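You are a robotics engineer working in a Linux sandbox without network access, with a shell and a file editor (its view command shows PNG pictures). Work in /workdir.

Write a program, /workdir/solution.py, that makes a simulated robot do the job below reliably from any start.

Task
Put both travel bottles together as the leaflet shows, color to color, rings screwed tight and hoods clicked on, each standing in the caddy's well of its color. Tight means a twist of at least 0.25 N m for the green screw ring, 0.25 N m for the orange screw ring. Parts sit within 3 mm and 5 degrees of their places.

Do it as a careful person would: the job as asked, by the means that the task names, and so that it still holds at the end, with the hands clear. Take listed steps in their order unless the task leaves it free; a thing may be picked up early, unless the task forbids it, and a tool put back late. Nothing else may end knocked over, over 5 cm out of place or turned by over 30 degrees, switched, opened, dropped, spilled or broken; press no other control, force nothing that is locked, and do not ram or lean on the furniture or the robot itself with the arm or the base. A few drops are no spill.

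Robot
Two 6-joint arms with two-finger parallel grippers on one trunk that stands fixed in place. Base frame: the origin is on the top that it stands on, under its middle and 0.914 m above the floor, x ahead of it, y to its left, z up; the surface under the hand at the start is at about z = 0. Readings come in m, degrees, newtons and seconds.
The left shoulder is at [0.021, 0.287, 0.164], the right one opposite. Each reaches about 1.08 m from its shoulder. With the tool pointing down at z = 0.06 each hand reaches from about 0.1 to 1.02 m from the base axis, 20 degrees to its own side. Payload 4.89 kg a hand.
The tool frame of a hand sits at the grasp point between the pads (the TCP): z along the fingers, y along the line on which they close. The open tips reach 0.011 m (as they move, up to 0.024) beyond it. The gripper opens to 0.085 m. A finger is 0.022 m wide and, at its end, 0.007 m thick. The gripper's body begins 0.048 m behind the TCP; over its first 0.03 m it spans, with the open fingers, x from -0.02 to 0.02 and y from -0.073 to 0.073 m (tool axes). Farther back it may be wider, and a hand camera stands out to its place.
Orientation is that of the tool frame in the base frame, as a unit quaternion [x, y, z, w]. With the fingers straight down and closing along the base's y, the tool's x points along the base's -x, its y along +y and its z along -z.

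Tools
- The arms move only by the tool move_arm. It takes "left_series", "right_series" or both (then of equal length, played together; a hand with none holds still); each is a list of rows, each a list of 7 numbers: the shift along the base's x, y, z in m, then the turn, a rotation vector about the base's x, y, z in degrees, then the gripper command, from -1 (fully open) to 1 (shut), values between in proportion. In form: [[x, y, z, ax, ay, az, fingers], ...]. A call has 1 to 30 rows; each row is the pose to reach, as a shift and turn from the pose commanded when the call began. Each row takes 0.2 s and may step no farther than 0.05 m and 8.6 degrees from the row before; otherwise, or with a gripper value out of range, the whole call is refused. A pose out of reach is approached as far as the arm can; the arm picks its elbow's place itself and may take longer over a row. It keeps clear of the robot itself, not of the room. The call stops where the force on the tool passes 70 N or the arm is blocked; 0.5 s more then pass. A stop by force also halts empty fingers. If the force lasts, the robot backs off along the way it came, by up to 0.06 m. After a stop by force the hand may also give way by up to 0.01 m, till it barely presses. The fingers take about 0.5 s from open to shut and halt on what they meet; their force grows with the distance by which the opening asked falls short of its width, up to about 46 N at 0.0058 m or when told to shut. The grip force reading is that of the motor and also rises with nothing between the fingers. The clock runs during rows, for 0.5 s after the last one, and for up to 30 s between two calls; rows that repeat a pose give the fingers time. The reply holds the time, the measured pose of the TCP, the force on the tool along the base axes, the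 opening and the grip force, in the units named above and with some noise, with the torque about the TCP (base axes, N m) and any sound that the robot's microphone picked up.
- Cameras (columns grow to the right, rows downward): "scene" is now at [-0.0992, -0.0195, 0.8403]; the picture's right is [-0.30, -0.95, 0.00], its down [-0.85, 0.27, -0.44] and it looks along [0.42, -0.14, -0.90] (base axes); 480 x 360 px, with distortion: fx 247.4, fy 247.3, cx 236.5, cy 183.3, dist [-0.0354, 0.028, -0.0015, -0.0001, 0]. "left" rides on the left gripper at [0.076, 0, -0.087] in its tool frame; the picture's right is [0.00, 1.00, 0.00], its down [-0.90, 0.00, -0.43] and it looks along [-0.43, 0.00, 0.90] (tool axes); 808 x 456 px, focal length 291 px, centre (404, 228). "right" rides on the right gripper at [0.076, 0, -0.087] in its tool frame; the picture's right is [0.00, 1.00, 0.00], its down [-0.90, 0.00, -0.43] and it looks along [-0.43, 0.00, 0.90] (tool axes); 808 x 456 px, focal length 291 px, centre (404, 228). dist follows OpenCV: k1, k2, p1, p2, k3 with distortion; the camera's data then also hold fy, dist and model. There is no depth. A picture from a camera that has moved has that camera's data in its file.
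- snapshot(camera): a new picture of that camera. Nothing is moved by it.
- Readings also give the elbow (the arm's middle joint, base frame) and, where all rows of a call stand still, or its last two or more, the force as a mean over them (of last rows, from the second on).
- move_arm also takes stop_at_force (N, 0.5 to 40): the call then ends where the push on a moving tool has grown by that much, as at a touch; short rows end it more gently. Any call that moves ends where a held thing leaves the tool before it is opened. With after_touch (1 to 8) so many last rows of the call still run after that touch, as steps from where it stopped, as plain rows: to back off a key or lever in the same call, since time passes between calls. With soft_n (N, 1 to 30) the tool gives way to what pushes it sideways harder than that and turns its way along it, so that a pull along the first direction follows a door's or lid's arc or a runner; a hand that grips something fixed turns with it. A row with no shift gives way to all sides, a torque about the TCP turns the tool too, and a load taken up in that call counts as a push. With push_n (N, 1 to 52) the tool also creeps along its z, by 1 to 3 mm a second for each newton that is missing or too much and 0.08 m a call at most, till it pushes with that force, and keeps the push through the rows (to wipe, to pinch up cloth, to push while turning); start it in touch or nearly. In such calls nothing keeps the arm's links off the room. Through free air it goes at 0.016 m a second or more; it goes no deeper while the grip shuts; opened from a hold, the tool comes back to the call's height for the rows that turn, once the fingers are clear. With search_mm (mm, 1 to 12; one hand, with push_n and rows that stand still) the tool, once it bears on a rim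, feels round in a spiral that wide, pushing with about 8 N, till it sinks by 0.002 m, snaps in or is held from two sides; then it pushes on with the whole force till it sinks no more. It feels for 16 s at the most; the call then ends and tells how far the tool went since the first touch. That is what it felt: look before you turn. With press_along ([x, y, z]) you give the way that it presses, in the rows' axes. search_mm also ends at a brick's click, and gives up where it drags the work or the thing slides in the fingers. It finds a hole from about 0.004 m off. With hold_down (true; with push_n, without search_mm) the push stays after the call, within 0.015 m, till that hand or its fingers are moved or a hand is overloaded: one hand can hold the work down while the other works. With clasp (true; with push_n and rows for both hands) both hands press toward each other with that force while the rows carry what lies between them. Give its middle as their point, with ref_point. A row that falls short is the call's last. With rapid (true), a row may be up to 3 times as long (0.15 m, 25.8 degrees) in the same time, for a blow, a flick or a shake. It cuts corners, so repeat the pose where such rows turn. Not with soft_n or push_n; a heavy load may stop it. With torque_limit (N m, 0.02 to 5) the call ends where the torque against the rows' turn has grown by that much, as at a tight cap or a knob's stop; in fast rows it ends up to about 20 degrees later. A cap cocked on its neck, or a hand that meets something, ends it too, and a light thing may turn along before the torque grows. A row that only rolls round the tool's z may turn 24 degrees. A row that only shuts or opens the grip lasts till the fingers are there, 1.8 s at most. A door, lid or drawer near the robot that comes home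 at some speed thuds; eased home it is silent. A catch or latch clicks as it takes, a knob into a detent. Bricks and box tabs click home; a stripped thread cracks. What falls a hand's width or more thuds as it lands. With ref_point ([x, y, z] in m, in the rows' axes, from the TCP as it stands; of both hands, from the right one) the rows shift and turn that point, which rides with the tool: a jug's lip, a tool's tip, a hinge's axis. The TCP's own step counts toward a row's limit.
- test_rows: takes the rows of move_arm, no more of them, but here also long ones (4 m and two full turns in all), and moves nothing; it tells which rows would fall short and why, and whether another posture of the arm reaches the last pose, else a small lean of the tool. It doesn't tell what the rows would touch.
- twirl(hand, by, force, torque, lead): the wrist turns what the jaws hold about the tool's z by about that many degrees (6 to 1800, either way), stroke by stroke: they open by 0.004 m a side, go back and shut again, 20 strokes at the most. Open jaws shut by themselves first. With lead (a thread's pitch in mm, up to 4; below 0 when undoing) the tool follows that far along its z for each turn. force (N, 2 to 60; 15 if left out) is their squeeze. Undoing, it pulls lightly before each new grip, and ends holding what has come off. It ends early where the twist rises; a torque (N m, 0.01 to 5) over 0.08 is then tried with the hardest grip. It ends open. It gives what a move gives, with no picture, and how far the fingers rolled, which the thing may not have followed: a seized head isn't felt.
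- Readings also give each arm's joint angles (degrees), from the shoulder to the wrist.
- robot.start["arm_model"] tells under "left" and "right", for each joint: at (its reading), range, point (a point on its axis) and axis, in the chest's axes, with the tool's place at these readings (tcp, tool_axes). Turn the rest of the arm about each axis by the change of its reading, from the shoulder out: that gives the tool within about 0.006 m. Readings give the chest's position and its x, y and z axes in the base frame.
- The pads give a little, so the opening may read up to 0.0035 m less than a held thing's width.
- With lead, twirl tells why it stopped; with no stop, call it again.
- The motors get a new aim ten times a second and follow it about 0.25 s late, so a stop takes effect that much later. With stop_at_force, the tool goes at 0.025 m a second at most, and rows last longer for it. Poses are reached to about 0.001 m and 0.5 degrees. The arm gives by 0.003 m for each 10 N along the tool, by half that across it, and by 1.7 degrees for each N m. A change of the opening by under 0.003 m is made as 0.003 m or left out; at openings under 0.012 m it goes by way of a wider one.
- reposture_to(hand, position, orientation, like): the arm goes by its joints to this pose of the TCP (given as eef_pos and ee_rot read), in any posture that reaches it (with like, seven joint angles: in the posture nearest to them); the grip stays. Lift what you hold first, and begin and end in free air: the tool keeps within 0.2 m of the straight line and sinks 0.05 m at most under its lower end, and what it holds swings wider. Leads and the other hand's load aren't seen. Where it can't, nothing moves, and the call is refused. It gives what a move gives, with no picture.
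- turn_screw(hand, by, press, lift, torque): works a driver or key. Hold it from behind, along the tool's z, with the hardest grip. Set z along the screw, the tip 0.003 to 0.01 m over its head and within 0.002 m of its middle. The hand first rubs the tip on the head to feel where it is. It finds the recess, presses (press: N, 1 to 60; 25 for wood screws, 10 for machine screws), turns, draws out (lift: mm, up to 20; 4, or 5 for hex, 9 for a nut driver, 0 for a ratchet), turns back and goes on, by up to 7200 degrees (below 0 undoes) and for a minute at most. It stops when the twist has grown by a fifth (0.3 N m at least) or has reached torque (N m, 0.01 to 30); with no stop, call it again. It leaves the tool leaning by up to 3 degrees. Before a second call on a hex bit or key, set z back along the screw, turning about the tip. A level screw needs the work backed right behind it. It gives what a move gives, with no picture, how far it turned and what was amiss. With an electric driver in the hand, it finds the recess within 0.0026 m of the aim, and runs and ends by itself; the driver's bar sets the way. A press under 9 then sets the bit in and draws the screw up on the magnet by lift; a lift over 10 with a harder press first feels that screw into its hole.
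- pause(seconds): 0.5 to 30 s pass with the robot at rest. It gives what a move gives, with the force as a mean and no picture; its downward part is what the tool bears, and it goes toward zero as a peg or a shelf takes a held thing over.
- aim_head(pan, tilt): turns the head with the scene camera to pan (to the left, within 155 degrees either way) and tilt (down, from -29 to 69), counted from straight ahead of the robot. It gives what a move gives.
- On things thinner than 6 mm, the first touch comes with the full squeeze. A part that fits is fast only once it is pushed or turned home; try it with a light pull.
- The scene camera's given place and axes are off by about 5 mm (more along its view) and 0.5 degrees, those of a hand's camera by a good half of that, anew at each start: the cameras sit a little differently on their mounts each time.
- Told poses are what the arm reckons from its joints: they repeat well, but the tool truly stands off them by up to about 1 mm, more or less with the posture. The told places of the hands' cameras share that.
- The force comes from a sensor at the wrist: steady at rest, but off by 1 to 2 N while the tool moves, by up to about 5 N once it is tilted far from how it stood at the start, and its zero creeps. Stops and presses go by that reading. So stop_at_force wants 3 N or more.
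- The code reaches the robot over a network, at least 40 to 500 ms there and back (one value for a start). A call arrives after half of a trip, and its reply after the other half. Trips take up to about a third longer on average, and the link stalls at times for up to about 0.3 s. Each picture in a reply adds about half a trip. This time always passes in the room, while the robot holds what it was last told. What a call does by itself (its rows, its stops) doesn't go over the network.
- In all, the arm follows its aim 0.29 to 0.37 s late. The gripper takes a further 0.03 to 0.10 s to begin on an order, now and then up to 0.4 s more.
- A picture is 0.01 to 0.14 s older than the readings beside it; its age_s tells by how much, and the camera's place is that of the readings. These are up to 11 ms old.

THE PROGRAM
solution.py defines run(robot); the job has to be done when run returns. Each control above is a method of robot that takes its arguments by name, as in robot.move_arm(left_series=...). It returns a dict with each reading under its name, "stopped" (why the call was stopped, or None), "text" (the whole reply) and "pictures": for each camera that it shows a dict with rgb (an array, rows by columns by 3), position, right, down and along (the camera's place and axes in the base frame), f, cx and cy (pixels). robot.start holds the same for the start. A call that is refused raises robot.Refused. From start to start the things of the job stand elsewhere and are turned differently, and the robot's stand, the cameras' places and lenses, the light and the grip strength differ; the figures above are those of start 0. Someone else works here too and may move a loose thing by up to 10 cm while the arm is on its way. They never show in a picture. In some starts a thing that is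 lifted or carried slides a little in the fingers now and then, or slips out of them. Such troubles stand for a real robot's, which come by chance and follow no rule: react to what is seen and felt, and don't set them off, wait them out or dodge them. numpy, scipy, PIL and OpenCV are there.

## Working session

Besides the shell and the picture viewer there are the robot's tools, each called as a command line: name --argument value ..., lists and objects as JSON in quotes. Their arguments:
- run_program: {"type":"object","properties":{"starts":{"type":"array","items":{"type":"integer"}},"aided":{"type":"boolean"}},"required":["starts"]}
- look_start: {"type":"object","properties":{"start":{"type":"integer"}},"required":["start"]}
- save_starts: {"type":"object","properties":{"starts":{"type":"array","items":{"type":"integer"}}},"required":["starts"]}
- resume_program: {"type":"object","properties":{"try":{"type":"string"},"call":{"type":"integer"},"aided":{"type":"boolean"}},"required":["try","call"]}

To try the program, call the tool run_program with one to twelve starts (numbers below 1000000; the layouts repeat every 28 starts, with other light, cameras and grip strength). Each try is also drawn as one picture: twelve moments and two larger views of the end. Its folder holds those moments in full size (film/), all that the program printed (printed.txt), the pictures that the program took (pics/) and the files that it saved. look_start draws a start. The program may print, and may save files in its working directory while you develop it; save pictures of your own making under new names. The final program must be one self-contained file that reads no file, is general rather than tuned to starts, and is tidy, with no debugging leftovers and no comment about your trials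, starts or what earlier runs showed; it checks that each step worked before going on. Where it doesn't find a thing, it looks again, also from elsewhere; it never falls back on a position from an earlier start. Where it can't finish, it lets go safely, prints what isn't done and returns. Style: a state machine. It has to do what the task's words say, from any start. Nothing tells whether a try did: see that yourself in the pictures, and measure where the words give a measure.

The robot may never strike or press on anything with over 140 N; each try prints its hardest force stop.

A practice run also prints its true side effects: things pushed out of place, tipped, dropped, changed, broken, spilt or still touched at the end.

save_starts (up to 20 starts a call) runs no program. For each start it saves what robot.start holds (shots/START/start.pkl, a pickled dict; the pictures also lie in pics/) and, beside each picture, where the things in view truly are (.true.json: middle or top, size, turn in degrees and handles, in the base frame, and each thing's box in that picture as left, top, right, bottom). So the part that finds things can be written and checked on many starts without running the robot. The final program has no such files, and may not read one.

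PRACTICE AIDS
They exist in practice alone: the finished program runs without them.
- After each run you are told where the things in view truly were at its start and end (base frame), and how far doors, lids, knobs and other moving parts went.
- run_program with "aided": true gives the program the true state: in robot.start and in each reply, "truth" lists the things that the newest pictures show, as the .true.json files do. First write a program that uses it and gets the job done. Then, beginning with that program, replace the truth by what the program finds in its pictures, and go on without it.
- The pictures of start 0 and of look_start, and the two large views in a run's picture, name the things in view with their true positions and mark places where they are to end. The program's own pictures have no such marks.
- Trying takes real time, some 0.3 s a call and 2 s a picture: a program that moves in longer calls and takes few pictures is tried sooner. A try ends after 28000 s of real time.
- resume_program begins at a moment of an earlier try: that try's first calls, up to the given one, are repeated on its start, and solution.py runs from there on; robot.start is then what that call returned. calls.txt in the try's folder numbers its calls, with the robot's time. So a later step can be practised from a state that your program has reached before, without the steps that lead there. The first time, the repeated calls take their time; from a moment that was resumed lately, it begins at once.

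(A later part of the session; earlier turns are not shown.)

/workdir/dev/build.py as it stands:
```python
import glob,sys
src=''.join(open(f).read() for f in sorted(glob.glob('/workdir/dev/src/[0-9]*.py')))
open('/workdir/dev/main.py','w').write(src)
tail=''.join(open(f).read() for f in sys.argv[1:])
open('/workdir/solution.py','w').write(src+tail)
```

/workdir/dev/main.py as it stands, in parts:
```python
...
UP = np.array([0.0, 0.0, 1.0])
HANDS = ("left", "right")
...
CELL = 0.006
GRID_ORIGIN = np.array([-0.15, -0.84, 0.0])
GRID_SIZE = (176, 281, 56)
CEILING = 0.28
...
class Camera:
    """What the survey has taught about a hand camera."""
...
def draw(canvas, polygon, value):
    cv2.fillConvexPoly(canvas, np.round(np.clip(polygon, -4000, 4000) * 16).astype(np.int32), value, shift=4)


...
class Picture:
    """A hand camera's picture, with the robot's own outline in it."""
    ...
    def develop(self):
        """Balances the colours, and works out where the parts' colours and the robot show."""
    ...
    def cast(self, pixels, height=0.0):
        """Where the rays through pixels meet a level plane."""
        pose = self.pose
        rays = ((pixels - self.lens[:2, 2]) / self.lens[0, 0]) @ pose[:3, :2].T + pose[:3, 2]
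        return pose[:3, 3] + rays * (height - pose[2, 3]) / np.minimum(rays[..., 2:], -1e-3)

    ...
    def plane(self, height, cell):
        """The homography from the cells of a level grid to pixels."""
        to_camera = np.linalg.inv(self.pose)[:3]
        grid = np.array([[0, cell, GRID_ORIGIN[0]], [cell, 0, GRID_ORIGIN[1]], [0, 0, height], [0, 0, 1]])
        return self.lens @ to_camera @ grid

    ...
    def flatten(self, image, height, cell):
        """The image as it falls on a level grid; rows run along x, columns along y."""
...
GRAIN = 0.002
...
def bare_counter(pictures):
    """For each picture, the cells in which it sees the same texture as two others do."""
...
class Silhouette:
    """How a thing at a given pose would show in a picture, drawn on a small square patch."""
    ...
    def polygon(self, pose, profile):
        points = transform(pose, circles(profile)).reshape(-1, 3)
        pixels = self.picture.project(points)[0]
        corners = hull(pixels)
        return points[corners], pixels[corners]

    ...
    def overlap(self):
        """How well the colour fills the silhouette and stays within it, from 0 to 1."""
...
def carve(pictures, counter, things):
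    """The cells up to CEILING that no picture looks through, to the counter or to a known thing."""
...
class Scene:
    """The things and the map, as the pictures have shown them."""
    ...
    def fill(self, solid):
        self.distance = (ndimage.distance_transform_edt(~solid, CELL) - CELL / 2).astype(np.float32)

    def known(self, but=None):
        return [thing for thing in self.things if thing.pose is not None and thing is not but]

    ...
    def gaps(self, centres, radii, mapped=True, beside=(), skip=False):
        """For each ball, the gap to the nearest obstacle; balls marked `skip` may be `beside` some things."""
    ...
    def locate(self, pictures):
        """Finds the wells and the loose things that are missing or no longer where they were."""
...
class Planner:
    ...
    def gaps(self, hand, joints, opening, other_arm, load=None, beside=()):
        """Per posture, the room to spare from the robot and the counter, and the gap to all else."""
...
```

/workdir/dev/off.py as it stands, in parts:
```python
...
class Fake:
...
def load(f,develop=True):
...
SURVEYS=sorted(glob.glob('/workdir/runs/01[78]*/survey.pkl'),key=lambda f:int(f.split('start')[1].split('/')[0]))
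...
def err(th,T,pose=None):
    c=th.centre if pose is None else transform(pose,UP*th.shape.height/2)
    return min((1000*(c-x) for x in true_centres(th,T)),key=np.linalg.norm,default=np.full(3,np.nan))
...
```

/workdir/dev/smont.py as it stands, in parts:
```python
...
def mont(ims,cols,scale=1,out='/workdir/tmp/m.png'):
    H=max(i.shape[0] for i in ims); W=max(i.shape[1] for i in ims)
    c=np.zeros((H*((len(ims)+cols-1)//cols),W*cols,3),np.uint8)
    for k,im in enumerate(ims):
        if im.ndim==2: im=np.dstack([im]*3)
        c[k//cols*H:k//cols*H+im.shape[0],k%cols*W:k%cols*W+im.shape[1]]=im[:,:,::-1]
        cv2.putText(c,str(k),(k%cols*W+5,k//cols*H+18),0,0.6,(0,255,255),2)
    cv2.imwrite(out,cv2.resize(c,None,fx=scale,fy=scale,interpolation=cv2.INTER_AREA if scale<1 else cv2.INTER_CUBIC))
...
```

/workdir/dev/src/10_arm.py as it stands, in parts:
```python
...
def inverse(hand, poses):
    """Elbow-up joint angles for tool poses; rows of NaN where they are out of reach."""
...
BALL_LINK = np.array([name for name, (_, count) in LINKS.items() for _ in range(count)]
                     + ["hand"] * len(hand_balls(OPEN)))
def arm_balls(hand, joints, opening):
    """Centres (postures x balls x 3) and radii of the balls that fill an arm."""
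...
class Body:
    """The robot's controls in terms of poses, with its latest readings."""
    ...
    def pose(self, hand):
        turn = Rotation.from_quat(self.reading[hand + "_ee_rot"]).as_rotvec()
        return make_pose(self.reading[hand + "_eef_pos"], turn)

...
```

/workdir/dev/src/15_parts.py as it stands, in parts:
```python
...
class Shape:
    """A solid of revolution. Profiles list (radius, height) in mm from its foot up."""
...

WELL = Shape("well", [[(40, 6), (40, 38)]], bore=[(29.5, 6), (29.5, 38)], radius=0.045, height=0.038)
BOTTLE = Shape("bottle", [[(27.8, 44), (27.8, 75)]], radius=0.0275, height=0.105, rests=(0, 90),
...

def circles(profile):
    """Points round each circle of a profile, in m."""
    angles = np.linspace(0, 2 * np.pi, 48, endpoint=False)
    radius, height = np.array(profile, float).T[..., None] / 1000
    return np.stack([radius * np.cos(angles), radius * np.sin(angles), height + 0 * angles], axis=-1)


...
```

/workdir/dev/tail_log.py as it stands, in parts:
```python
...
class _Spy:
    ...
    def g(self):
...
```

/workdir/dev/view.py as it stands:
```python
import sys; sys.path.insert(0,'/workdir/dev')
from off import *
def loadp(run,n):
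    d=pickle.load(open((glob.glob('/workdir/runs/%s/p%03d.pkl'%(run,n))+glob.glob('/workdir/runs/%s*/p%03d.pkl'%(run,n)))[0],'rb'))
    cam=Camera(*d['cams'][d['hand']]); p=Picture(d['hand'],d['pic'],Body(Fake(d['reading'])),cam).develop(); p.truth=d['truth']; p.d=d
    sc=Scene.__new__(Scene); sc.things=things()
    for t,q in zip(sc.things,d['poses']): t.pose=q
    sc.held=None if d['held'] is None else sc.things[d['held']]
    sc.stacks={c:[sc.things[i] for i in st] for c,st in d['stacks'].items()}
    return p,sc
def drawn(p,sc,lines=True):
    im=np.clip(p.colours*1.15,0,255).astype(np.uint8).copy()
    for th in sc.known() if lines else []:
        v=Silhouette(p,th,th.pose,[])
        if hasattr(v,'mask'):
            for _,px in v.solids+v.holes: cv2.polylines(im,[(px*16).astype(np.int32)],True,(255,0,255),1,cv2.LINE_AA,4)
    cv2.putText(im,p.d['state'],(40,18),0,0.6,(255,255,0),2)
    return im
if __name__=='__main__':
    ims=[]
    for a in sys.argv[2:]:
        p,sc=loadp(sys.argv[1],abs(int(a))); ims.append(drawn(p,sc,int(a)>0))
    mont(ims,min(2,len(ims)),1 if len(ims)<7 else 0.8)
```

```bash
cd /workdir && python3 - <<'EOF'
import re
f='dev/src/15_parts.py'; s=open(f).read()
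a=s.index('WELL = Shape'); b=s.index('def circles')
s=s[:a]+'''WELL = Shape("well", [[(40.1, 4.8), (40.9, 36.2)]], bore=[(28.5, 5.7), (28.8, 36.4)], radius=0.045, height=0.038)
BOTTLE = Shape("bottle", [[(27.5, 41.7), (27.5, 72)]], radius=0.0275, height=0.105, rests=(0, 90),
               balls=[(32, 17), (30, 50), (30, 83)], clear=[(27.5, 0), (27.5, 86), (20.7, 105)])
VENT = Shape("vent", [[(3.2, 0.6), (3.6, 25), (4, 52)], [(13.8, 50.2), (20.5, 58.5), (20.5, 59.8)], [(6, 60), (5.1, 72.5)]],
             radius=0.0205, height=0.073, rests=(0, 79, 143), balls=[(7, 5), (7, 18), (7, 32), (21, 60)])
TEAT = Shape("teat", [[(20.5, 1.2), (20.5, 2.3)], [(16, 2.5), (15.3, 14), (12.5, 19.4), (6, 26)],
                      [(5.7, 26), (6, 35.7), (3.9, 40)]],
             radius=0.0205, height=0.040, rests=(0, 113), balls=[(21, 6), (12, 28)])
RING = Shape("ring", [[(28.2, 0), (28.2, 5.3)], [(25.5, 5), (24.4, 19)]], bore=[(22, 1), (16.1, 19)],
             radius=0.0285, height=0.019, rests=(0, 180, 104), balls=[(30, 9)])
HOOD = Shape("hood", [[(29.2, 0), (29.1, 15), (28.8, 30), (27.5, 38), (25, 45), (21.5, 51), (17.5, 55), (12, 56)]],
             radius=0.0295, height=0.056, rests=(0, 90, 180), balls=[(32, 13), (29, 30)])


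'''+s[b:]
open(f,'w').write(s)
EOF
python3 dev/build.py dev/tail_log.py; python3 tmp/collect.py >/dev/null; python3 tmp/reg.py | head -48
```

```text
rms before 0.716188918777131 after 0.31936692578141535 239059
bias blue 0.09
bias green -0.12
bias grey 0.23
bias orange -0.07
bottle p0 v0     (27.5, 41.7) -> (27.4, 41.6)   n 26366
bottle p0 v1     (27.5, 72) -> (27.6, 71.6)   n 22206
cam r0 0.02
cam r1 -0.00
cam r2 -0.01
cam t0 0.08
cam t1 0.33
cam t2 0.15
hood p0 v0       (29.2, 0) -> (29.2, -0.3)   n 13224
hood p0 v1       (29.1, 15) -> (29.2, 15.2)   n 3915
hood p0 v2       (28.8, 30) -> (29.0, 27.8)   n 5438
hood p0 v3       (27.5, 38) -> (27.2, 38.6)   n 5016
hood p0 v4       (25, 45) -> (25.1, 43.8)   n 3858
hood p0 v5       (21.5, 51) -> (20.4, 52.4)   n 3298
hood p0 v6       (17.5, 55) -> (17.1, 55.6)   n 1472
hood p0 v7       (12, 56) -> (12.0, 56.0)   n 0
ring bore0       (22, 1) -> (22.3, 0.7)   n 4102
ring bore1       (16.1, 19) -> (16.1, 19.1)   n 7844
ring p0 v0       (28.2, 0) -> (28.2, -0.2)   n 10839
ring p0 v1       (28.2, 5.3) -> (28.2, 5.7)   n 7297
ring p1 v0       (25.5, 5) -> (26.3, 5.1)   n 217
ring p1 v1       (24.4, 19) -> (24.4, 18.8)   n 9516
teat p0 v0       (20.5, 1.2) -> (20.5, 1.7)   n 8192
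teat p0 v1       (20.5, 2.3) -> (20.4, 2.1)   n 8066
teat p1 v0       (16, 2.5) -> (17.2, 2.6)   n 84
teat p1 v1       (15.3, 14) -> (15.2, 14.2)   n 3045
teat p1 v2       (12.5, 19.4) -> (12.6, 18.9)   n 1835
teat p1 v3       (6, 26) -> (6.3, 26.3)   n 167
teat p2 v0       (5.7, 26) -> (5.7, 26.0)   n 512
teat p2 v1       (6, 35.7) -> (6.0, 35.7)   n 2401
teat p2 v2       (3.9, 40) -> (3.9, 39.9)   n 1530
vent p0 v0       (3.2, 0.6) -> (3.1, 0.6)   n 2848
vent p0 v1       (3.6, 25) -> (3.6, 25.0)   n 3068
vent p0 v2       (4, 52) -> (3.6, 52.0)   n 295
vent p1 v0       (13.8, 50.2) -> (13.8, 50.0)   n 846
vent p1 v1       (20.5, 58.5) -> (20.5, 59.0)   n 9768
vent p1 v2       (20.5, 59.8) -> (20.4, 59.6)   n 11748
vent p2 v0       (6, 60) -> (6.1, 60.0)   n 1
vent p2 v1       (5.1, 72.5) -> (5.4, 72.1)   n 275
well bore0       (28.5, 5.7) -> (28.4, 5.8)   n 6254
well bore1       (28.8, 36.4) -> (28.8, 36.2)   n 6105
well p0 v0       (40.1, 4.8) -> (39.7, 4.3)   n 21753
well p0 v1       (40.9, 36.2) -> (41.0, 36.1)   n 32684
```

```bash
cd /workdir && python3 - <<'EOF'
import re
f='dev/src/15_parts.py'; s=open(f).read()
a=s.index('WELL = Shape'); b=s.index('def circles')
s=s[:a]+'''WELL = Shape("well", [[(40, 4.5), (41, 36)]], bore=[(28.5, 6), (28.8, 36)], radius=0.045, height=0.038)
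BOTTLE = Shape("bottle", [[(27.5, 41.7), (27.5, 71.7)]], radius=0.0275, height=0.105, rests=(0, 90),
               balls=[(32, 17), (30, 50), (30, 83)], clear=[(27.5, 0), (27.5, 86), (20.7, 105)])
VENT = Shape("vent", [[(3.2, 0.5), (3.7, 52)], [(13.8, 50), (20.5, 59), (20.5, 59.7)], [(6, 60), (5.4, 72.3)]],
             radius=0.0205, height=0.073, rests=(0, 79, 143), balls=[(7, 5), (7, 18), (7, 32), (21, 60)])
TEAT = Shape("teat", [[(20.5, 1.2), (20.5, 2.2)], [(16.5, 2.5), (15.2, 14), (12.6, 19), (6.3, 26)],
                      [(5.7, 26), (6, 35.7), (3.9, 40)]],
             radius=0.0205, height=0.040, rests=(0, 113), balls=[(21, 6), (12, 28)])
RING = Shape("ring", [[(28.2, 0), (28.2, 5.6)], [(25.5, 5), (24.4, 19)]], bore=[(22.2, 0.7), (16.1, 19)],
             radius=0.0285, height=0.019, rests=(0, 180, 104), balls=[(30, 9)])
HOOD = Shape("hood", [[(29.2, 0), (29, 28), (27.2, 38.6), (25, 44), (20.4, 52.4), (17, 55.8)]],
             radius=0.0295, height=0.056, rests=(0, 90, 180), balls=[(32, 13), (29, 30)])


'''+s[b:]
open(f,'w').write(s)
EOF
python3 dev/build.py dev/tail_log.py; ls runs/022_start9/film; cat runs/022_start9/printed.txt | tail -20; sed -n 135,145p runs/022_start9/calls.txt | cut -c1-200
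```

```text
00_0s.png
01_19s.png
02_40s.png
03_67s.png
04_95s.png
05_116s.png
06_143s.png
07_175s.png
08_208s.png
09_237s.png
10_279s.png
11_324s.png
Setback: the hand met something on its way to the grey teat.
Setback: I find no clear grasp for a teat.
Setback: I find no clear grasp for a teat.
Setback: I find no clear grasp for a teat.
Setback: I find no clear grasp for a teat.
Setback: I find no clear grasp for a teat.
Setback: I find no clear grasp for a teat.
Not done.
135 267.1 s snapshot
136 271.5 s move_arm
137 271.8 s snapshot
138 273.2 s move_arm
139 277.5 s move_arm
140 279.1 s move_arm
141 280.9 s move_arm
142 283.1 s move_arm
143 287.3 s move_arm
144 287.6 s snapshot
145 290.6 s move_arm
```

View /workdir/runs/022_start9/film.png

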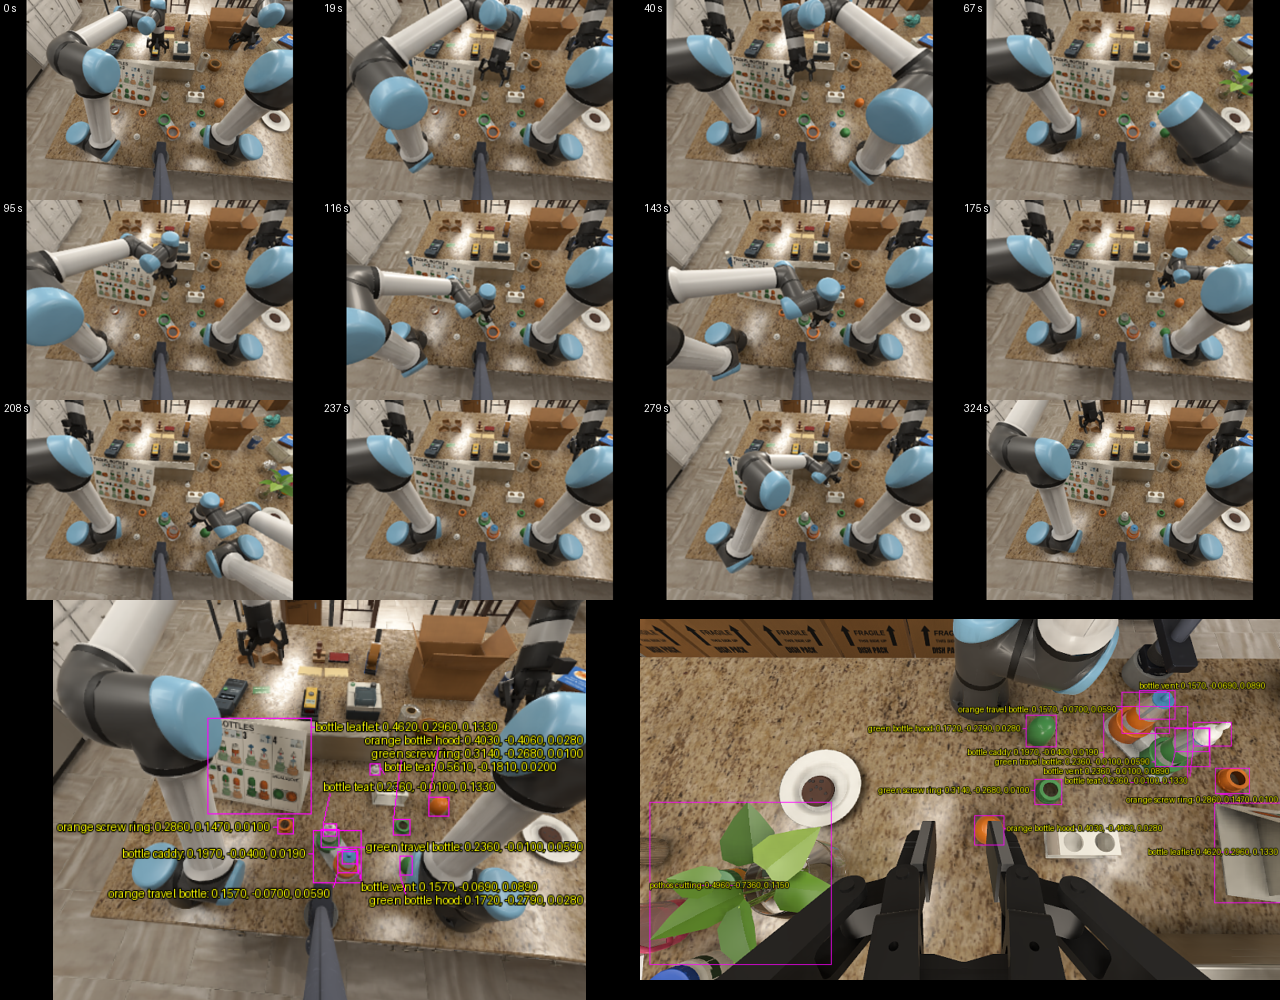

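```bash
cd /workdir && ls runs/022_start9/s*.pkl && cat > tmp/t20.py <<'EOF'
import sys; sys.path.insert(0,'/workdir/dev')
from view import *
d=pickle.load(open('/workdir/runs/022_start9/s135.pkl','rb'))
dist=d['distance'].astype(np.float32); solid=dist<0
H=(solid*np.arange(solid.shape[2])).max(2)*CELL
im=cv2.applyColorMap((H/0.3*255).astype(np.uint8),cv2.COLORMAP_JET)[::-1,::-1,::-1].copy(); im=cv2.resize(im,None,fx=5,fy=5,interpolation=cv2.INTER_NEAREST)
p,sc=loadp('022_start9',44); pose=p.tool.copy(); pose[:3,3]=[0.5532,-0.1893,0.0792]
q=inverse('left',pose); print(q, p.d['reading']['left_joint angles'])
c,r=arm_balls('left',q,0.06); sc.distance=dist; g=sc.gaps(c,r)
for b,x,rr,gg in zip(BALL_LINK,c[0],r,g[0]):
    if b in('fore','elbow','upper','wrist1'): print(b,x,rr,'%.3f'%gg)
    u=((GRID_SIZE[1]-1-(x[1]-GRID_ORIGIN[1])/CELL)*5,(GRID_SIZE[0]-1-(x[0]-GRID_ORIGIN[0])/CELL)*5); cv2.circle(im,tuple(map(int,u)),int(rr/CELL*5),(255,255,255),1)
print([t for t in p.truth if 'leaflet' in t['name']], [t for t in loadp('022_start9',3)[0].truth if 'leaflet' in t['name']])
mont([im],1)
EOF
python3 tmp/t20.py
```

```text
runs/022_start9/s040.pkl
runs/022_start9/s058.pkl
runs/022_start9/s077.pkl
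runs/022_start9/s098.pkl
runs/022_start9/s117.pkl
runs/022_start9/s135.pkl
runs/022_start9/s141.pkl
runs/022_start9/s158.pkl
runs/022_start9/s159.pkl
runs/022_start9/s160.pkl
runs/022_start9/s161.pkl
runs/022_start9/s162.pkl
runs/022_start9/s163.pkl
[[ 42.1805  40.9294  79.2349 134.6493  93.235   11.5936]] [41.7, 36.3, 0.0, 82.8, 133.5, 93.1, 11.2]
upper [-0.0327  0.3177  0.164 ] 0.05 0.313
upper [-0.0097  0.297   0.1997] 0.05 0.302
upper [0.0132 0.2762 0.2354] 0.05 0.298
upper [0.0361 0.2554 0.271 ] 0.05 0.283
upper [0.059  0.2346 0.3067] 0.05 0.271
upper [0.082  0.2139 0.3424] 0.05 0.265
upper [0.1049 0.1931 0.3781] 0.05 0.266
upper [0.1278 0.1723 0.4137] 0.05 0.274
upper [0.1507 0.1516 0.4494] 0.05 0.288
upper [0.1737 0.1308 0.4851] 0.05 0.308
elbow [0.2482 0.213  0.4851] 0.055 0.334
elbow [0.2079 0.1686 0.4851] 0.055 0.314
elbow [0.1676 0.1241 0.4851] 0.055 0.302
fore [0.2616 0.2279 0.4851] 0.039 0.339
fore [0.2867 0.2051 0.4654] 0.039 0.295
fore [0.3119 0.1823 0.4457] 0.039 0.254
fore [0.337  0.1596 0.426 ] 0.039 0.213
fore [0.3621 0.1368 0.4063] 0.039 0.172
fore [0.3872 0.1141 0.3866] 0.039 0.134
fore [0.4123 0.0913 0.3669] 0.039 0.102
fore [0.4374 0.0686 0.3472] 0.039 0.080
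fore [0.4625 0.0458 0.3275] 0.039 0.073
fore [0.4877 0.023  0.3078] 0.039 0.071
fore [0.5128 0.0003 0.2881] 0.039 0.050
wrist1 [0.5262 0.0151 0.2881] 0.04 0.037
wrist1 [ 0.4949 -0.0195  0.2881] 0.04 0.060
wrist1 [ 0.4635 -0.0541  0.2881] 0.04 0.089
wrist1 [ 0.4322 -0.0886  0.2881] 0.04 0.121
[] [{'name': 'bottle leaflet', 'centre': [0.462, 0.289, 0.133], 'size': [0.42, 0.193, 0.265], 'yaw': -98.0, 'tilt': 0, 'foot_top_z': [0.0, 0.265]}]
```

View /workdir/tmp/m.png

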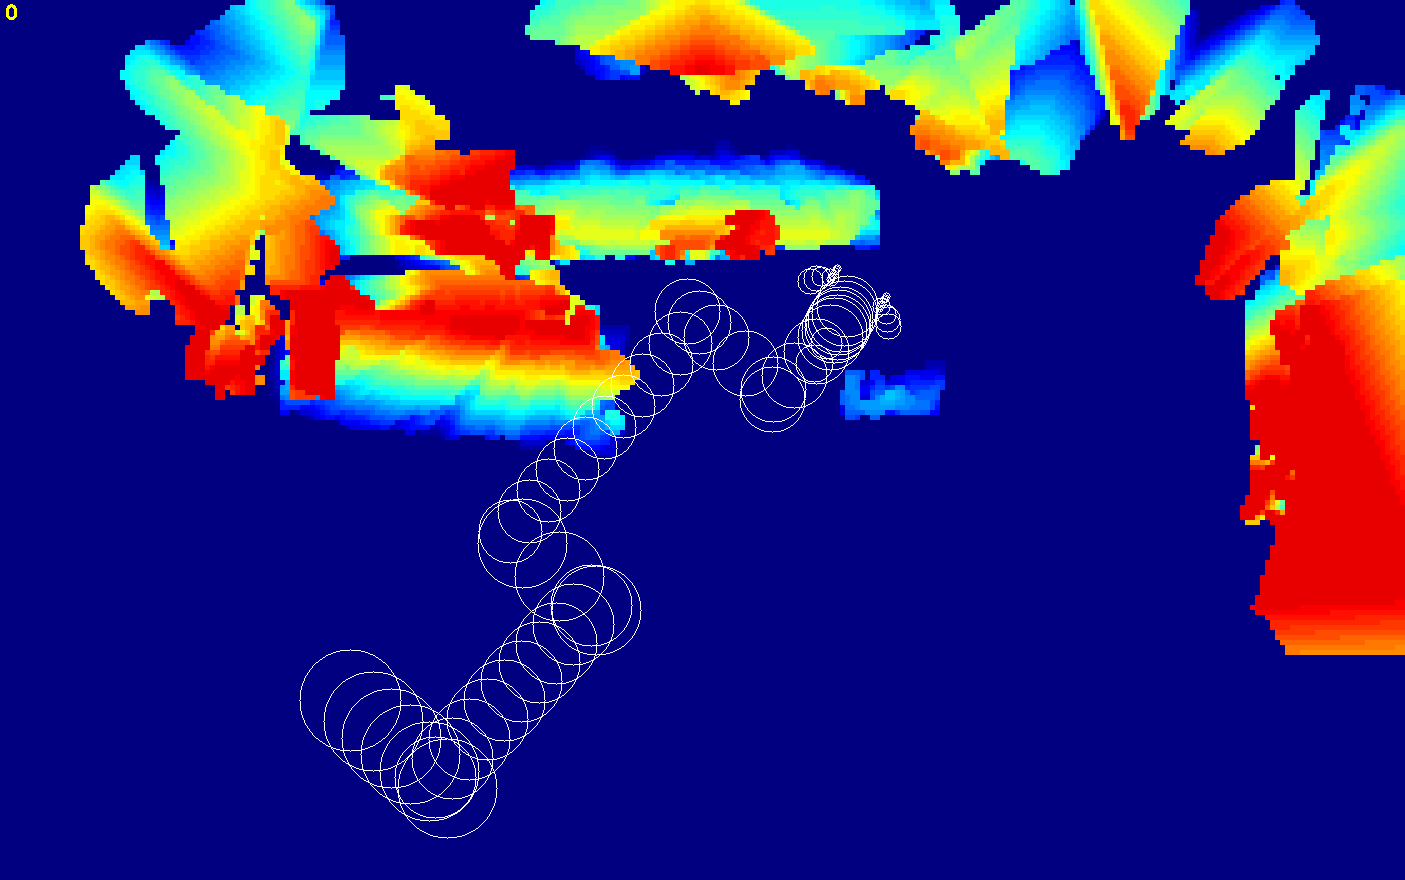

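```bash
cd /workdir && python3 dev/view.py 022_start9 -5 -6 -11 -12 -16 -18
```

```text
(no output)
```

View /workdir/tmp/m.png

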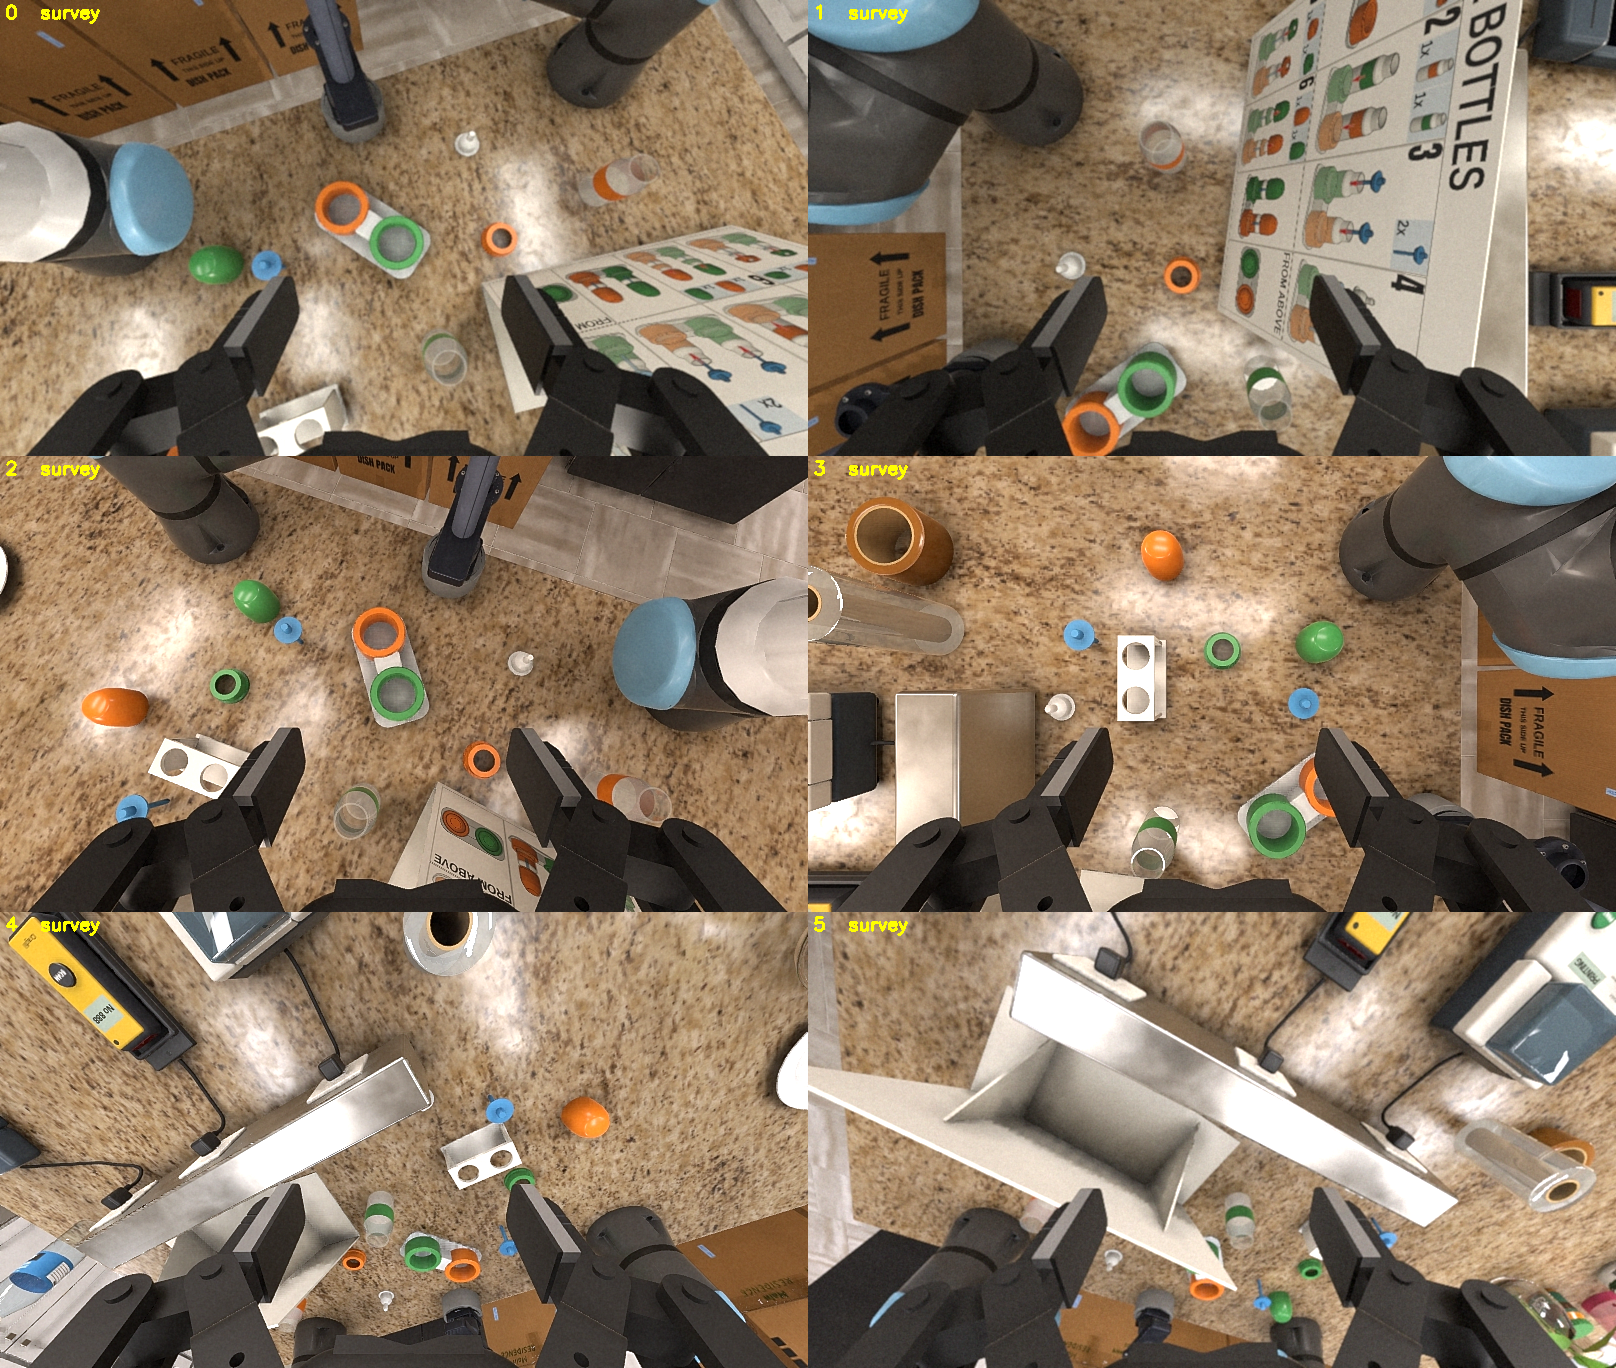

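```bash
cd /workdir && cat >> dev/view.py <<'EOF'
EOF
cat > dev/surv.py <<'EOF'
"""All surveys in one form."""
from view import *
RUNS=[f for f in SURVEYS]+sorted(glob.glob('/workdir/runs/022_*'),key=lambda f:int(f.split('start')[1]))
def rname(f): return f.split('/')[3]
class B:
    def __init__(s): pass
def survey(f):
    if f.endswith('.pkl'): pics,cams,T=load(f)
    else:
        run=rname(f); n=1; pics=[]
        last=loadp(run,19)[0].d['cams']; cams={h:Camera(*last[h]) for h in HANDS}
        while True:
            d=pickle.load(open(f+'/p%03d.pkl'%n,'rb'))
            if d['state']!='survey': break
            p=Picture(d['hand'],d['pic'],Body(Fake(d['reading'])),cams[d['hand']]).develop(); p.truth=d['truth']; p.reading=d['reading']; pics.append(p); n+=1
        T=list({(t['name'],round(t['centre'][0]*25),round(t['centre'][1]*25)):t for p in pics for t in p.truth or [] if 'centre' in t and 'size' in t}.values())
    sc=Scene(Body(Fake(pics[-1].reading))); sc.cameras=cams
    return pics,sc,T
def located(f):
    pics,sc,T=survey(f); c='/workdir/tmp/loc_%s.pkl'%rname(f)
    if not os.path.exists(c):
        sc.locate(pics); pickle.dump(([t.pose for t in sc.things],np.packbits(np.array(bare_counter(pics)),axis=-1),bare_counter(pics)[0].shape),open(c,'wb'))
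    poses,bits,shape=pickle.load(open(c,'rb'))
    for t,q in zip(sc.things,poses): t.pose=q
    return pics,sc,T,list(np.unpackbits(bits,axis=-1)[...,:shape[1]])
def leaflet_points(T):
    t=[t for t in T if 'leaflet' in t['name']][0]; a=np.radians(t['yaw']); u=np.array([np.cos(a),np.sin(a),0]); v=np.cross(UP,u); v*=np.sign(v@t['centre'])
    c=np.array(t['centre'])*[1,1,0]
    return np.array([c+s*u*t['size'][0]/2+(h-0.5)*v*t['size'][1]+h*UP*t['size'][2] for s in np.linspace(-1,1,21) for h in np.linspace(0,1,11)])
def heightmap(sc,k=3):
    solid=sc.distance<0; H=(solid*np.arange(solid.shape[2])).max(2)*CELL
    im=cv2.applyColorMap((H/0.3*255).astype(np.uint8),cv2.COLORMAP_JET)[::-1,::-1,::-1].copy(); im=cv2.resize(im,None,fx=k,fy=k,interpolation=cv2.INTER_NEAREST)
    U=lambda x:(int((GRID_SIZE[1]-1-(x[1]-GRID_ORIGIN[1])/CELL)*k),int((GRID_SIZE[0]-1-(x[0]-GRID_ORIGIN[0])/CELL)*k))
    for t in sc.known(): cv2.circle(im,U(t.centre),int(t.shape.radius/CELL*k),(255,255,255),1)
    return im,U
EOF
cat > tmp/t21.py <<'EOF'
import sys; sys.path.insert(0,'/workdir/dev')
from surv import *
ims=[]
for f in RUNS[int(sys.argv[1]):int(sys.argv[2])]:
    pics,sc,T,bare=located(f); t0=time.time()
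    sc.fill(carve(pics,bare,sc.known())); L=leaflet_points(T)
    g=ndimage.map_coordinates(sc.distance,((L-GRID_ORIGIN)/CELL).T,order=1,mode='nearest')
    e=[np.linalg.norm(err(t,T)) if t.pose is not None else np.nan for t in sc.things]
    print(rname(f),'leaflet gap max %.0f'%(1000*g.max()),'at',L[g.argmax()],'err',np.round(e,1),'%.1fs'%(time.time()-t0),flush=True)
    im,U=heightmap(sc,2)
    for x in L[10::11]: cv2.circle(im,U(x),1,(255,0,255),-1)
    cv2.putText(im,rname(f),(40,18),0,0.6,(255,255,255),2); ims.append(im)
mont(ims,3,1,out=sys.argv[3] if len(sys.argv)>3 else '/workdir/tmp/m.png')
EOF
(python3 tmp/t21.py 0 13 tmp/m1.png > tmp/o1.txt &  python3 tmp/t21.py 13 25 > tmp/o2.txt; wait); cat tmp/o1.txt tmp/o2.txt
python3 - <<'EOF'
import pickle,numpy as np
np.set_printoptions(precision=3,suppress=True)
for n in (135,158):
    d=pickle.load(open('/workdir/runs/022_start9/s%d.pkl'%n,'rb')); print([ (p[:3,3],p[:3,2]) for p in d['poses'][10:]])
EOF
```

```text
017_start0 leaflet gap max 46 at [0.3906 0.0123 0.    ] err [0.4 0.3 0.6 1.  0.8 0.6 0.6 0.7 0.8 0.9 0.6 0.4] 1.4s
018_start1 leaflet gap max 21 at [0.3325 0.672  0.    ] err [1.1 0.6 1.3 0.8 1.2 0.7 0.9 0.5 0.9 1.2 0.8 0.8] 1.4s
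018_start3 leaflet gap max 27 at [0.5805 0.53   0.265 ] err [1.4 1.2 2.  1.7 1.1 1.6 0.9 1.1 1.2 1.4 1.4 1.6] 1.6s
018_start4 leaflet gap max 26 at [0.3223 0.2127 0.    ] err [0.8 0.7 1.5 1.  1.8 1.5 2.  1.4 1.3 0.9 1.  1.9] 1.6s
018_start5 leaflet gap max 36 at [ 0.3951 -0.0015  0.    ] err [1.4 0.6 1.9 1.6 0.7 1.3 0.8 1.3 1.8 1.5 1.2 1.8] 1.6s
018_start6 leaflet gap max 40 at [0.5801 0.5362 0.265 ] err [0.3 0.3 0.8 1.  1.1 0.3 1.  0.7 0.5 0.8 1.2 0.8] 1.7s
018_start7 leaflet gap max 37 at [0.5085 0.074  0.265 ] err [1.2 0.5 1.  1.  0.7 0.9 1.  0.9 0.8 1.6 0.4 1.3] 1.6s
018_start8 leaflet gap max 67 at [0.5209 0.0222 0.265 ] err [1.  1.2 1.2 1.1 1.  1.2 0.9 1.3 1.  0.8 0.2 1.3] 1.7s
018_start11 leaflet gap max 32 at [0.5518 0.5657 0.265 ] err [1.  0.4 0.6 0.5 0.1 0.3 0.9 0.6 0.7 0.5 0.5 0.7] 1.9s
018_start19 leaflet gap max 50 at [0.5598 0.5641 0.265 ] err [1.3 1.3 1.2 1.9 1.  1.3 1.5 1.1 1.5 1.8 1.1 1.6] 1.6s
018_start21 leaflet gap max 57 at [0.5468 0.6973 0.265 ] err [1.2 0.9 1.  1.1 1.5 1.1 1.4 1.3 1.3 0.9 0.8 1.2] 1.7s
018_start25 leaflet gap max 25 at [0.5085 0.694  0.265 ] err [0.5 0.3 0.8 0.6 0.7 1.4 0.9 0.7 1.  1.2 0.6 0.7] 1.7s
018_start26 leaflet gap max 65 at [0.6044 0.5827 0.265 ] err [1.2 1.  0.9 1.5 1.6 1.6 2.  1.4 1.2 1.  1.6 1. ] 1.5s
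022_start0 leaflet gap max 45 at [0.3906 0.0123 0.    ] err [0.5 0.3 0.5 0.8 0.7 0.6 0.5 0.5 0.7 0.8 0.3 0.2] 1.6s
022_start1 leaflet gap max 45 at [0.3325 0.315  0.    ] err [0.8 0.3 1.1 1.6 1.3 0.9 1.  0.6 1.2 0.7 0.8 0.7] 1.6s
022_start2 leaflet gap max 35 at [0.5048 0.1343 0.265 ] err [0.2 0.8 1.3 0.5 0.6 1.  0.6 0.7 0.8 0.8 0.6 0.8] 1.8s
022_start3 leaflet gap max 37 at [0.5805 0.11   0.265 ] err [1.3 1.1 1.9 1.8 1.2 1.5 0.9 1.  1.5 1.4 1.5 1.6] 1.9s
022_start4 leaflet gap max 40 at [0.3208 0.1287 0.    ] err [0.7 0.8 1.5 0.9 1.9 1.5 1.7 1.2 1.2 0.9 0.9 2. ] 2.2s
022_start5 leaflet gap max 40 at [0.5691 0.0921 0.265 ] err [1.2 0.8 2.  1.4 0.9 1.3 1.2 1.2 1.7 1.  1.6 1.1] 2.1s
022_start6 leaflet gap max 38 at [0.5948 0.1165 0.265 ] err [0.3 0.1 0.7 0.8 0.9 0.2 1.1 0.6 0.5 0.7 0.8 1. ] 1.9s
022_start7 leaflet gap max 44 at [0.5085 0.074  0.265 ] err [1.2 0.4 1.  1.  0.7 0.9 1.  0.7 0.9 1.6 0.6 1.3] 1.9s
022_start9 leaflet gap max 40 at [0.5283 0.0676 0.265 ] err [1.2 1.5 1.2 1.6 1.  0.5 1.  1.6 1.  0.9 1.6 1.5] 2.0s
022_start10 leaflet gap max 36 at [0.5432 0.1597 0.265 ] err [0.5 0.6 0.6 1.2 0.8 1.1 1.2 0.7 1.5 0.9 1.6 0.7] 1.9s
022_start12 leaflet gap max 38 at [0.5918 0.1103 0.265 ] err [0.3 0.2 0.9 1.3 1.1 1.1 0.8 1.  1.2 0.6 0.3 0.6] 1.7s
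022_start19 leaflet gap max 40 at [0.5635 0.5223 0.265 ] err [1.4 1.3 1.2 1.9 1.  1.3 1.5 1.1 1.4 2.  1.  1.2] 1.4s
[(array([ 0.236, -0.01 ,  0.113]), array([-0.,  0.,  1.])), (array([ 0.56 , -0.182,  0.   ]), array([0., 0., 1.]))]
[(array([ 0.236, -0.01 ,  0.113]), array([-0.,  0.,  1.])), (array([ 0.217, -0.058,  0.02 ]), array([-0.42 , -0.819, -0.391]))]
```

```bash
cd /workdir && cat > tmp/t22.py <<'EOF'
import sys; sys.path.insert(0,'/workdir/dev')
from surv import *
def raw(pictures, counter, things, grow):
    layers = int(CEILING / CELL)
    free, hidden = np.zeros((2, *GRID_SIZE[:2], layers), np.uint8)
    for picture, bare in zip(pictures, counter):
        sight = 9.0 * cv2.warpPerspective(bare, picture.plane(0.0, GRAIN), picture.size).astype(np.float32)
        sight[picture.cast(np.dstack(np.meshgrid(*map(np.arange, picture.size))))[..., 0] < GRID_ORIGIN[0]] = 0
        for thing in things:
            view = Silhouette(picture, thing, thing.pose, [other for other in things if other is not thing])
            if view.usable and view.overlap() > 0.65:
                wider = 1000 * thing.shape.radius + 7
                _, pixels = view.polygon(thing.pose, [(wider, -3), (wider, 1000 * thing.shape.height + 3)])
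                patch = np.zeros_like(sight)
                draw(patch, pixels, view.depth + thing.shape.radius)
                sight = np.maximum(sight, patch)
        sight[picture.robot_depth == 0] = 0
        for layer in range(layers):
            depths = picture.depths(layer * CELL, CELL)
            f=(picture.flatten(sight, layer * CELL, CELL) > np.abs(depths)).astype(np.uint8)
            free[..., layer] += cv2.erode(f,np.ones((3,3),np.uint8)) if grow and layer>15 else f
            hidden[..., layer] += picture.flatten(picture.robot_depth, layer * CELL, CELL) > 8
    solid = np.zeros(GRID_SIZE, bool)
    solid[..., :layers] = (free == 0) & (hidden >= 2)
    return solid
ims=[]
for f in [RUNS[k] for k in (0,7,12,14,21)]:
    pics,sc,T,bare=located(f); L=leaflet_points(T)
    for grow in (0,1):
        sc.fill(raw(pics,bare,sc.known(),grow))
        g=ndimage.map_coordinates(sc.distance,((L-GRID_ORIGIN)/CELL).T,order=1,mode='nearest').reshape(21,11)
        print(rname(f),grow,'ends',np.round(1000*g[0]),np.round(1000*g[-1]),'top',np.round(1000*g[::2,-1]))
        im,U=heightmap(sc,2)
        for x in L[10::11]: cv2.circle(im,U(x),1,(255,0,255),-1)
        for x in L[0::11]: cv2.circle(im,U(x),1,(255,0,255),-1)
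        ims.append(im)
    sc.fill(carve(pics,bare,sc.known())); ims.append(heightmap(sc,2)[0])
mont(ims,3)
EOF
python3 tmp/t22.py
```

```text
017_start0 0 ends [ 4. -3. -3. -3. -3. -3. -3. -3. -3. -3. -3.] [11. 17. 15. 13.  7.  8. -3.  2.  9. 17. 21.] top [-3.  1.  5. -2. -3. -3.  2.  6.  7.  3. 21.]
017_start0 1 ends [ 4. -3. -3. -3. -3. -3. -3. -3. -3. -3. -3.] [11. 17. 15. 12.  1.  2. -3. -3.  2. 10.  8.] top [-3. -3. -1. -3. -3. -3. -3. -0. -1. -3.  8.]
018_start8 0 ends [ 6. -0. -3. -3.  6. 12.  8. -3. -3. -3. 10.] [31. 11. 22. 28. 29. 22. 15. 18. 24. 41. 26.] top [10. 10.  6. 30. -0.  6. 12. 22.  6. 15. 26.]
018_start8 1 ends [ 6. -0. -3. -3. -0.  6.  4. -3. -3. -3.  3.] [31. 11. 22. 17.  8.  4. 10. 12. 16. 14. 14.] top [ 3.  4.  0. 11. -3. -1.  5. 12.  1.  7. 14.]
018_start26 0 ends [ 7. -3. -3. -3. -3. -3. -3. -3.  8. 34. 63.] [18.  5.  8.  7.  6.  5.  4. -1.  1.  1.  5.] top [63. 50. 33.  8. -2. -3.  2. -2. -3. -0.  5.]
018_start26 1 ends [ 7. -3. -3. -3. -3. -3. -3. -3.  8. 34. 63.] [18.  5.  8.  7.  1. -3. -2. -3. -3. -3. -3.] top [63. 50. 31.  8. -3. -3. -3. -3. -3. -3. -3.]
022_start1 0 ends [ 5. -3. -3. -3. -3. -3. -3. -3. -3. -3. -2.] [37. 11. 13.  6.  6.  6.  3.  0. -3. -3.  7.] top [-2. -3.  2.  1. -3.  0. -3. -3. -3. -3.  7.]
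022_start1 1 ends [ 5. -3. -3. -3. -3. -3. -3. -3. -3. -3. -2.] [37. 11. 13.  6. -0.  0. -3. -3. -3. -3. -1.] top [-2. -3.  2.  1. -3.  0. -3. -3. -3. -3. -1.]
022_start9 0 ends [ 9. -2.  5.  9.  6.  9. 13. 15. -1. -0. 18.] [16.  8. 11.  8. 11.  4. 11. 17. 21. 28. 39.] top [18. -1.  6. 29. 16. 11. 10.  3.  3. 19. 39.]
022_start9 1 ends [ 9. -2.  5.  8.  2.  2.  8. 10. -3. -0. 18.] [16.  8. 11.  8. -1. -2.  4. 10. 13. 20. 31.] top [18. -3. -2. 22.  2.  6.  5. -3. -2.  8. 31.]
```

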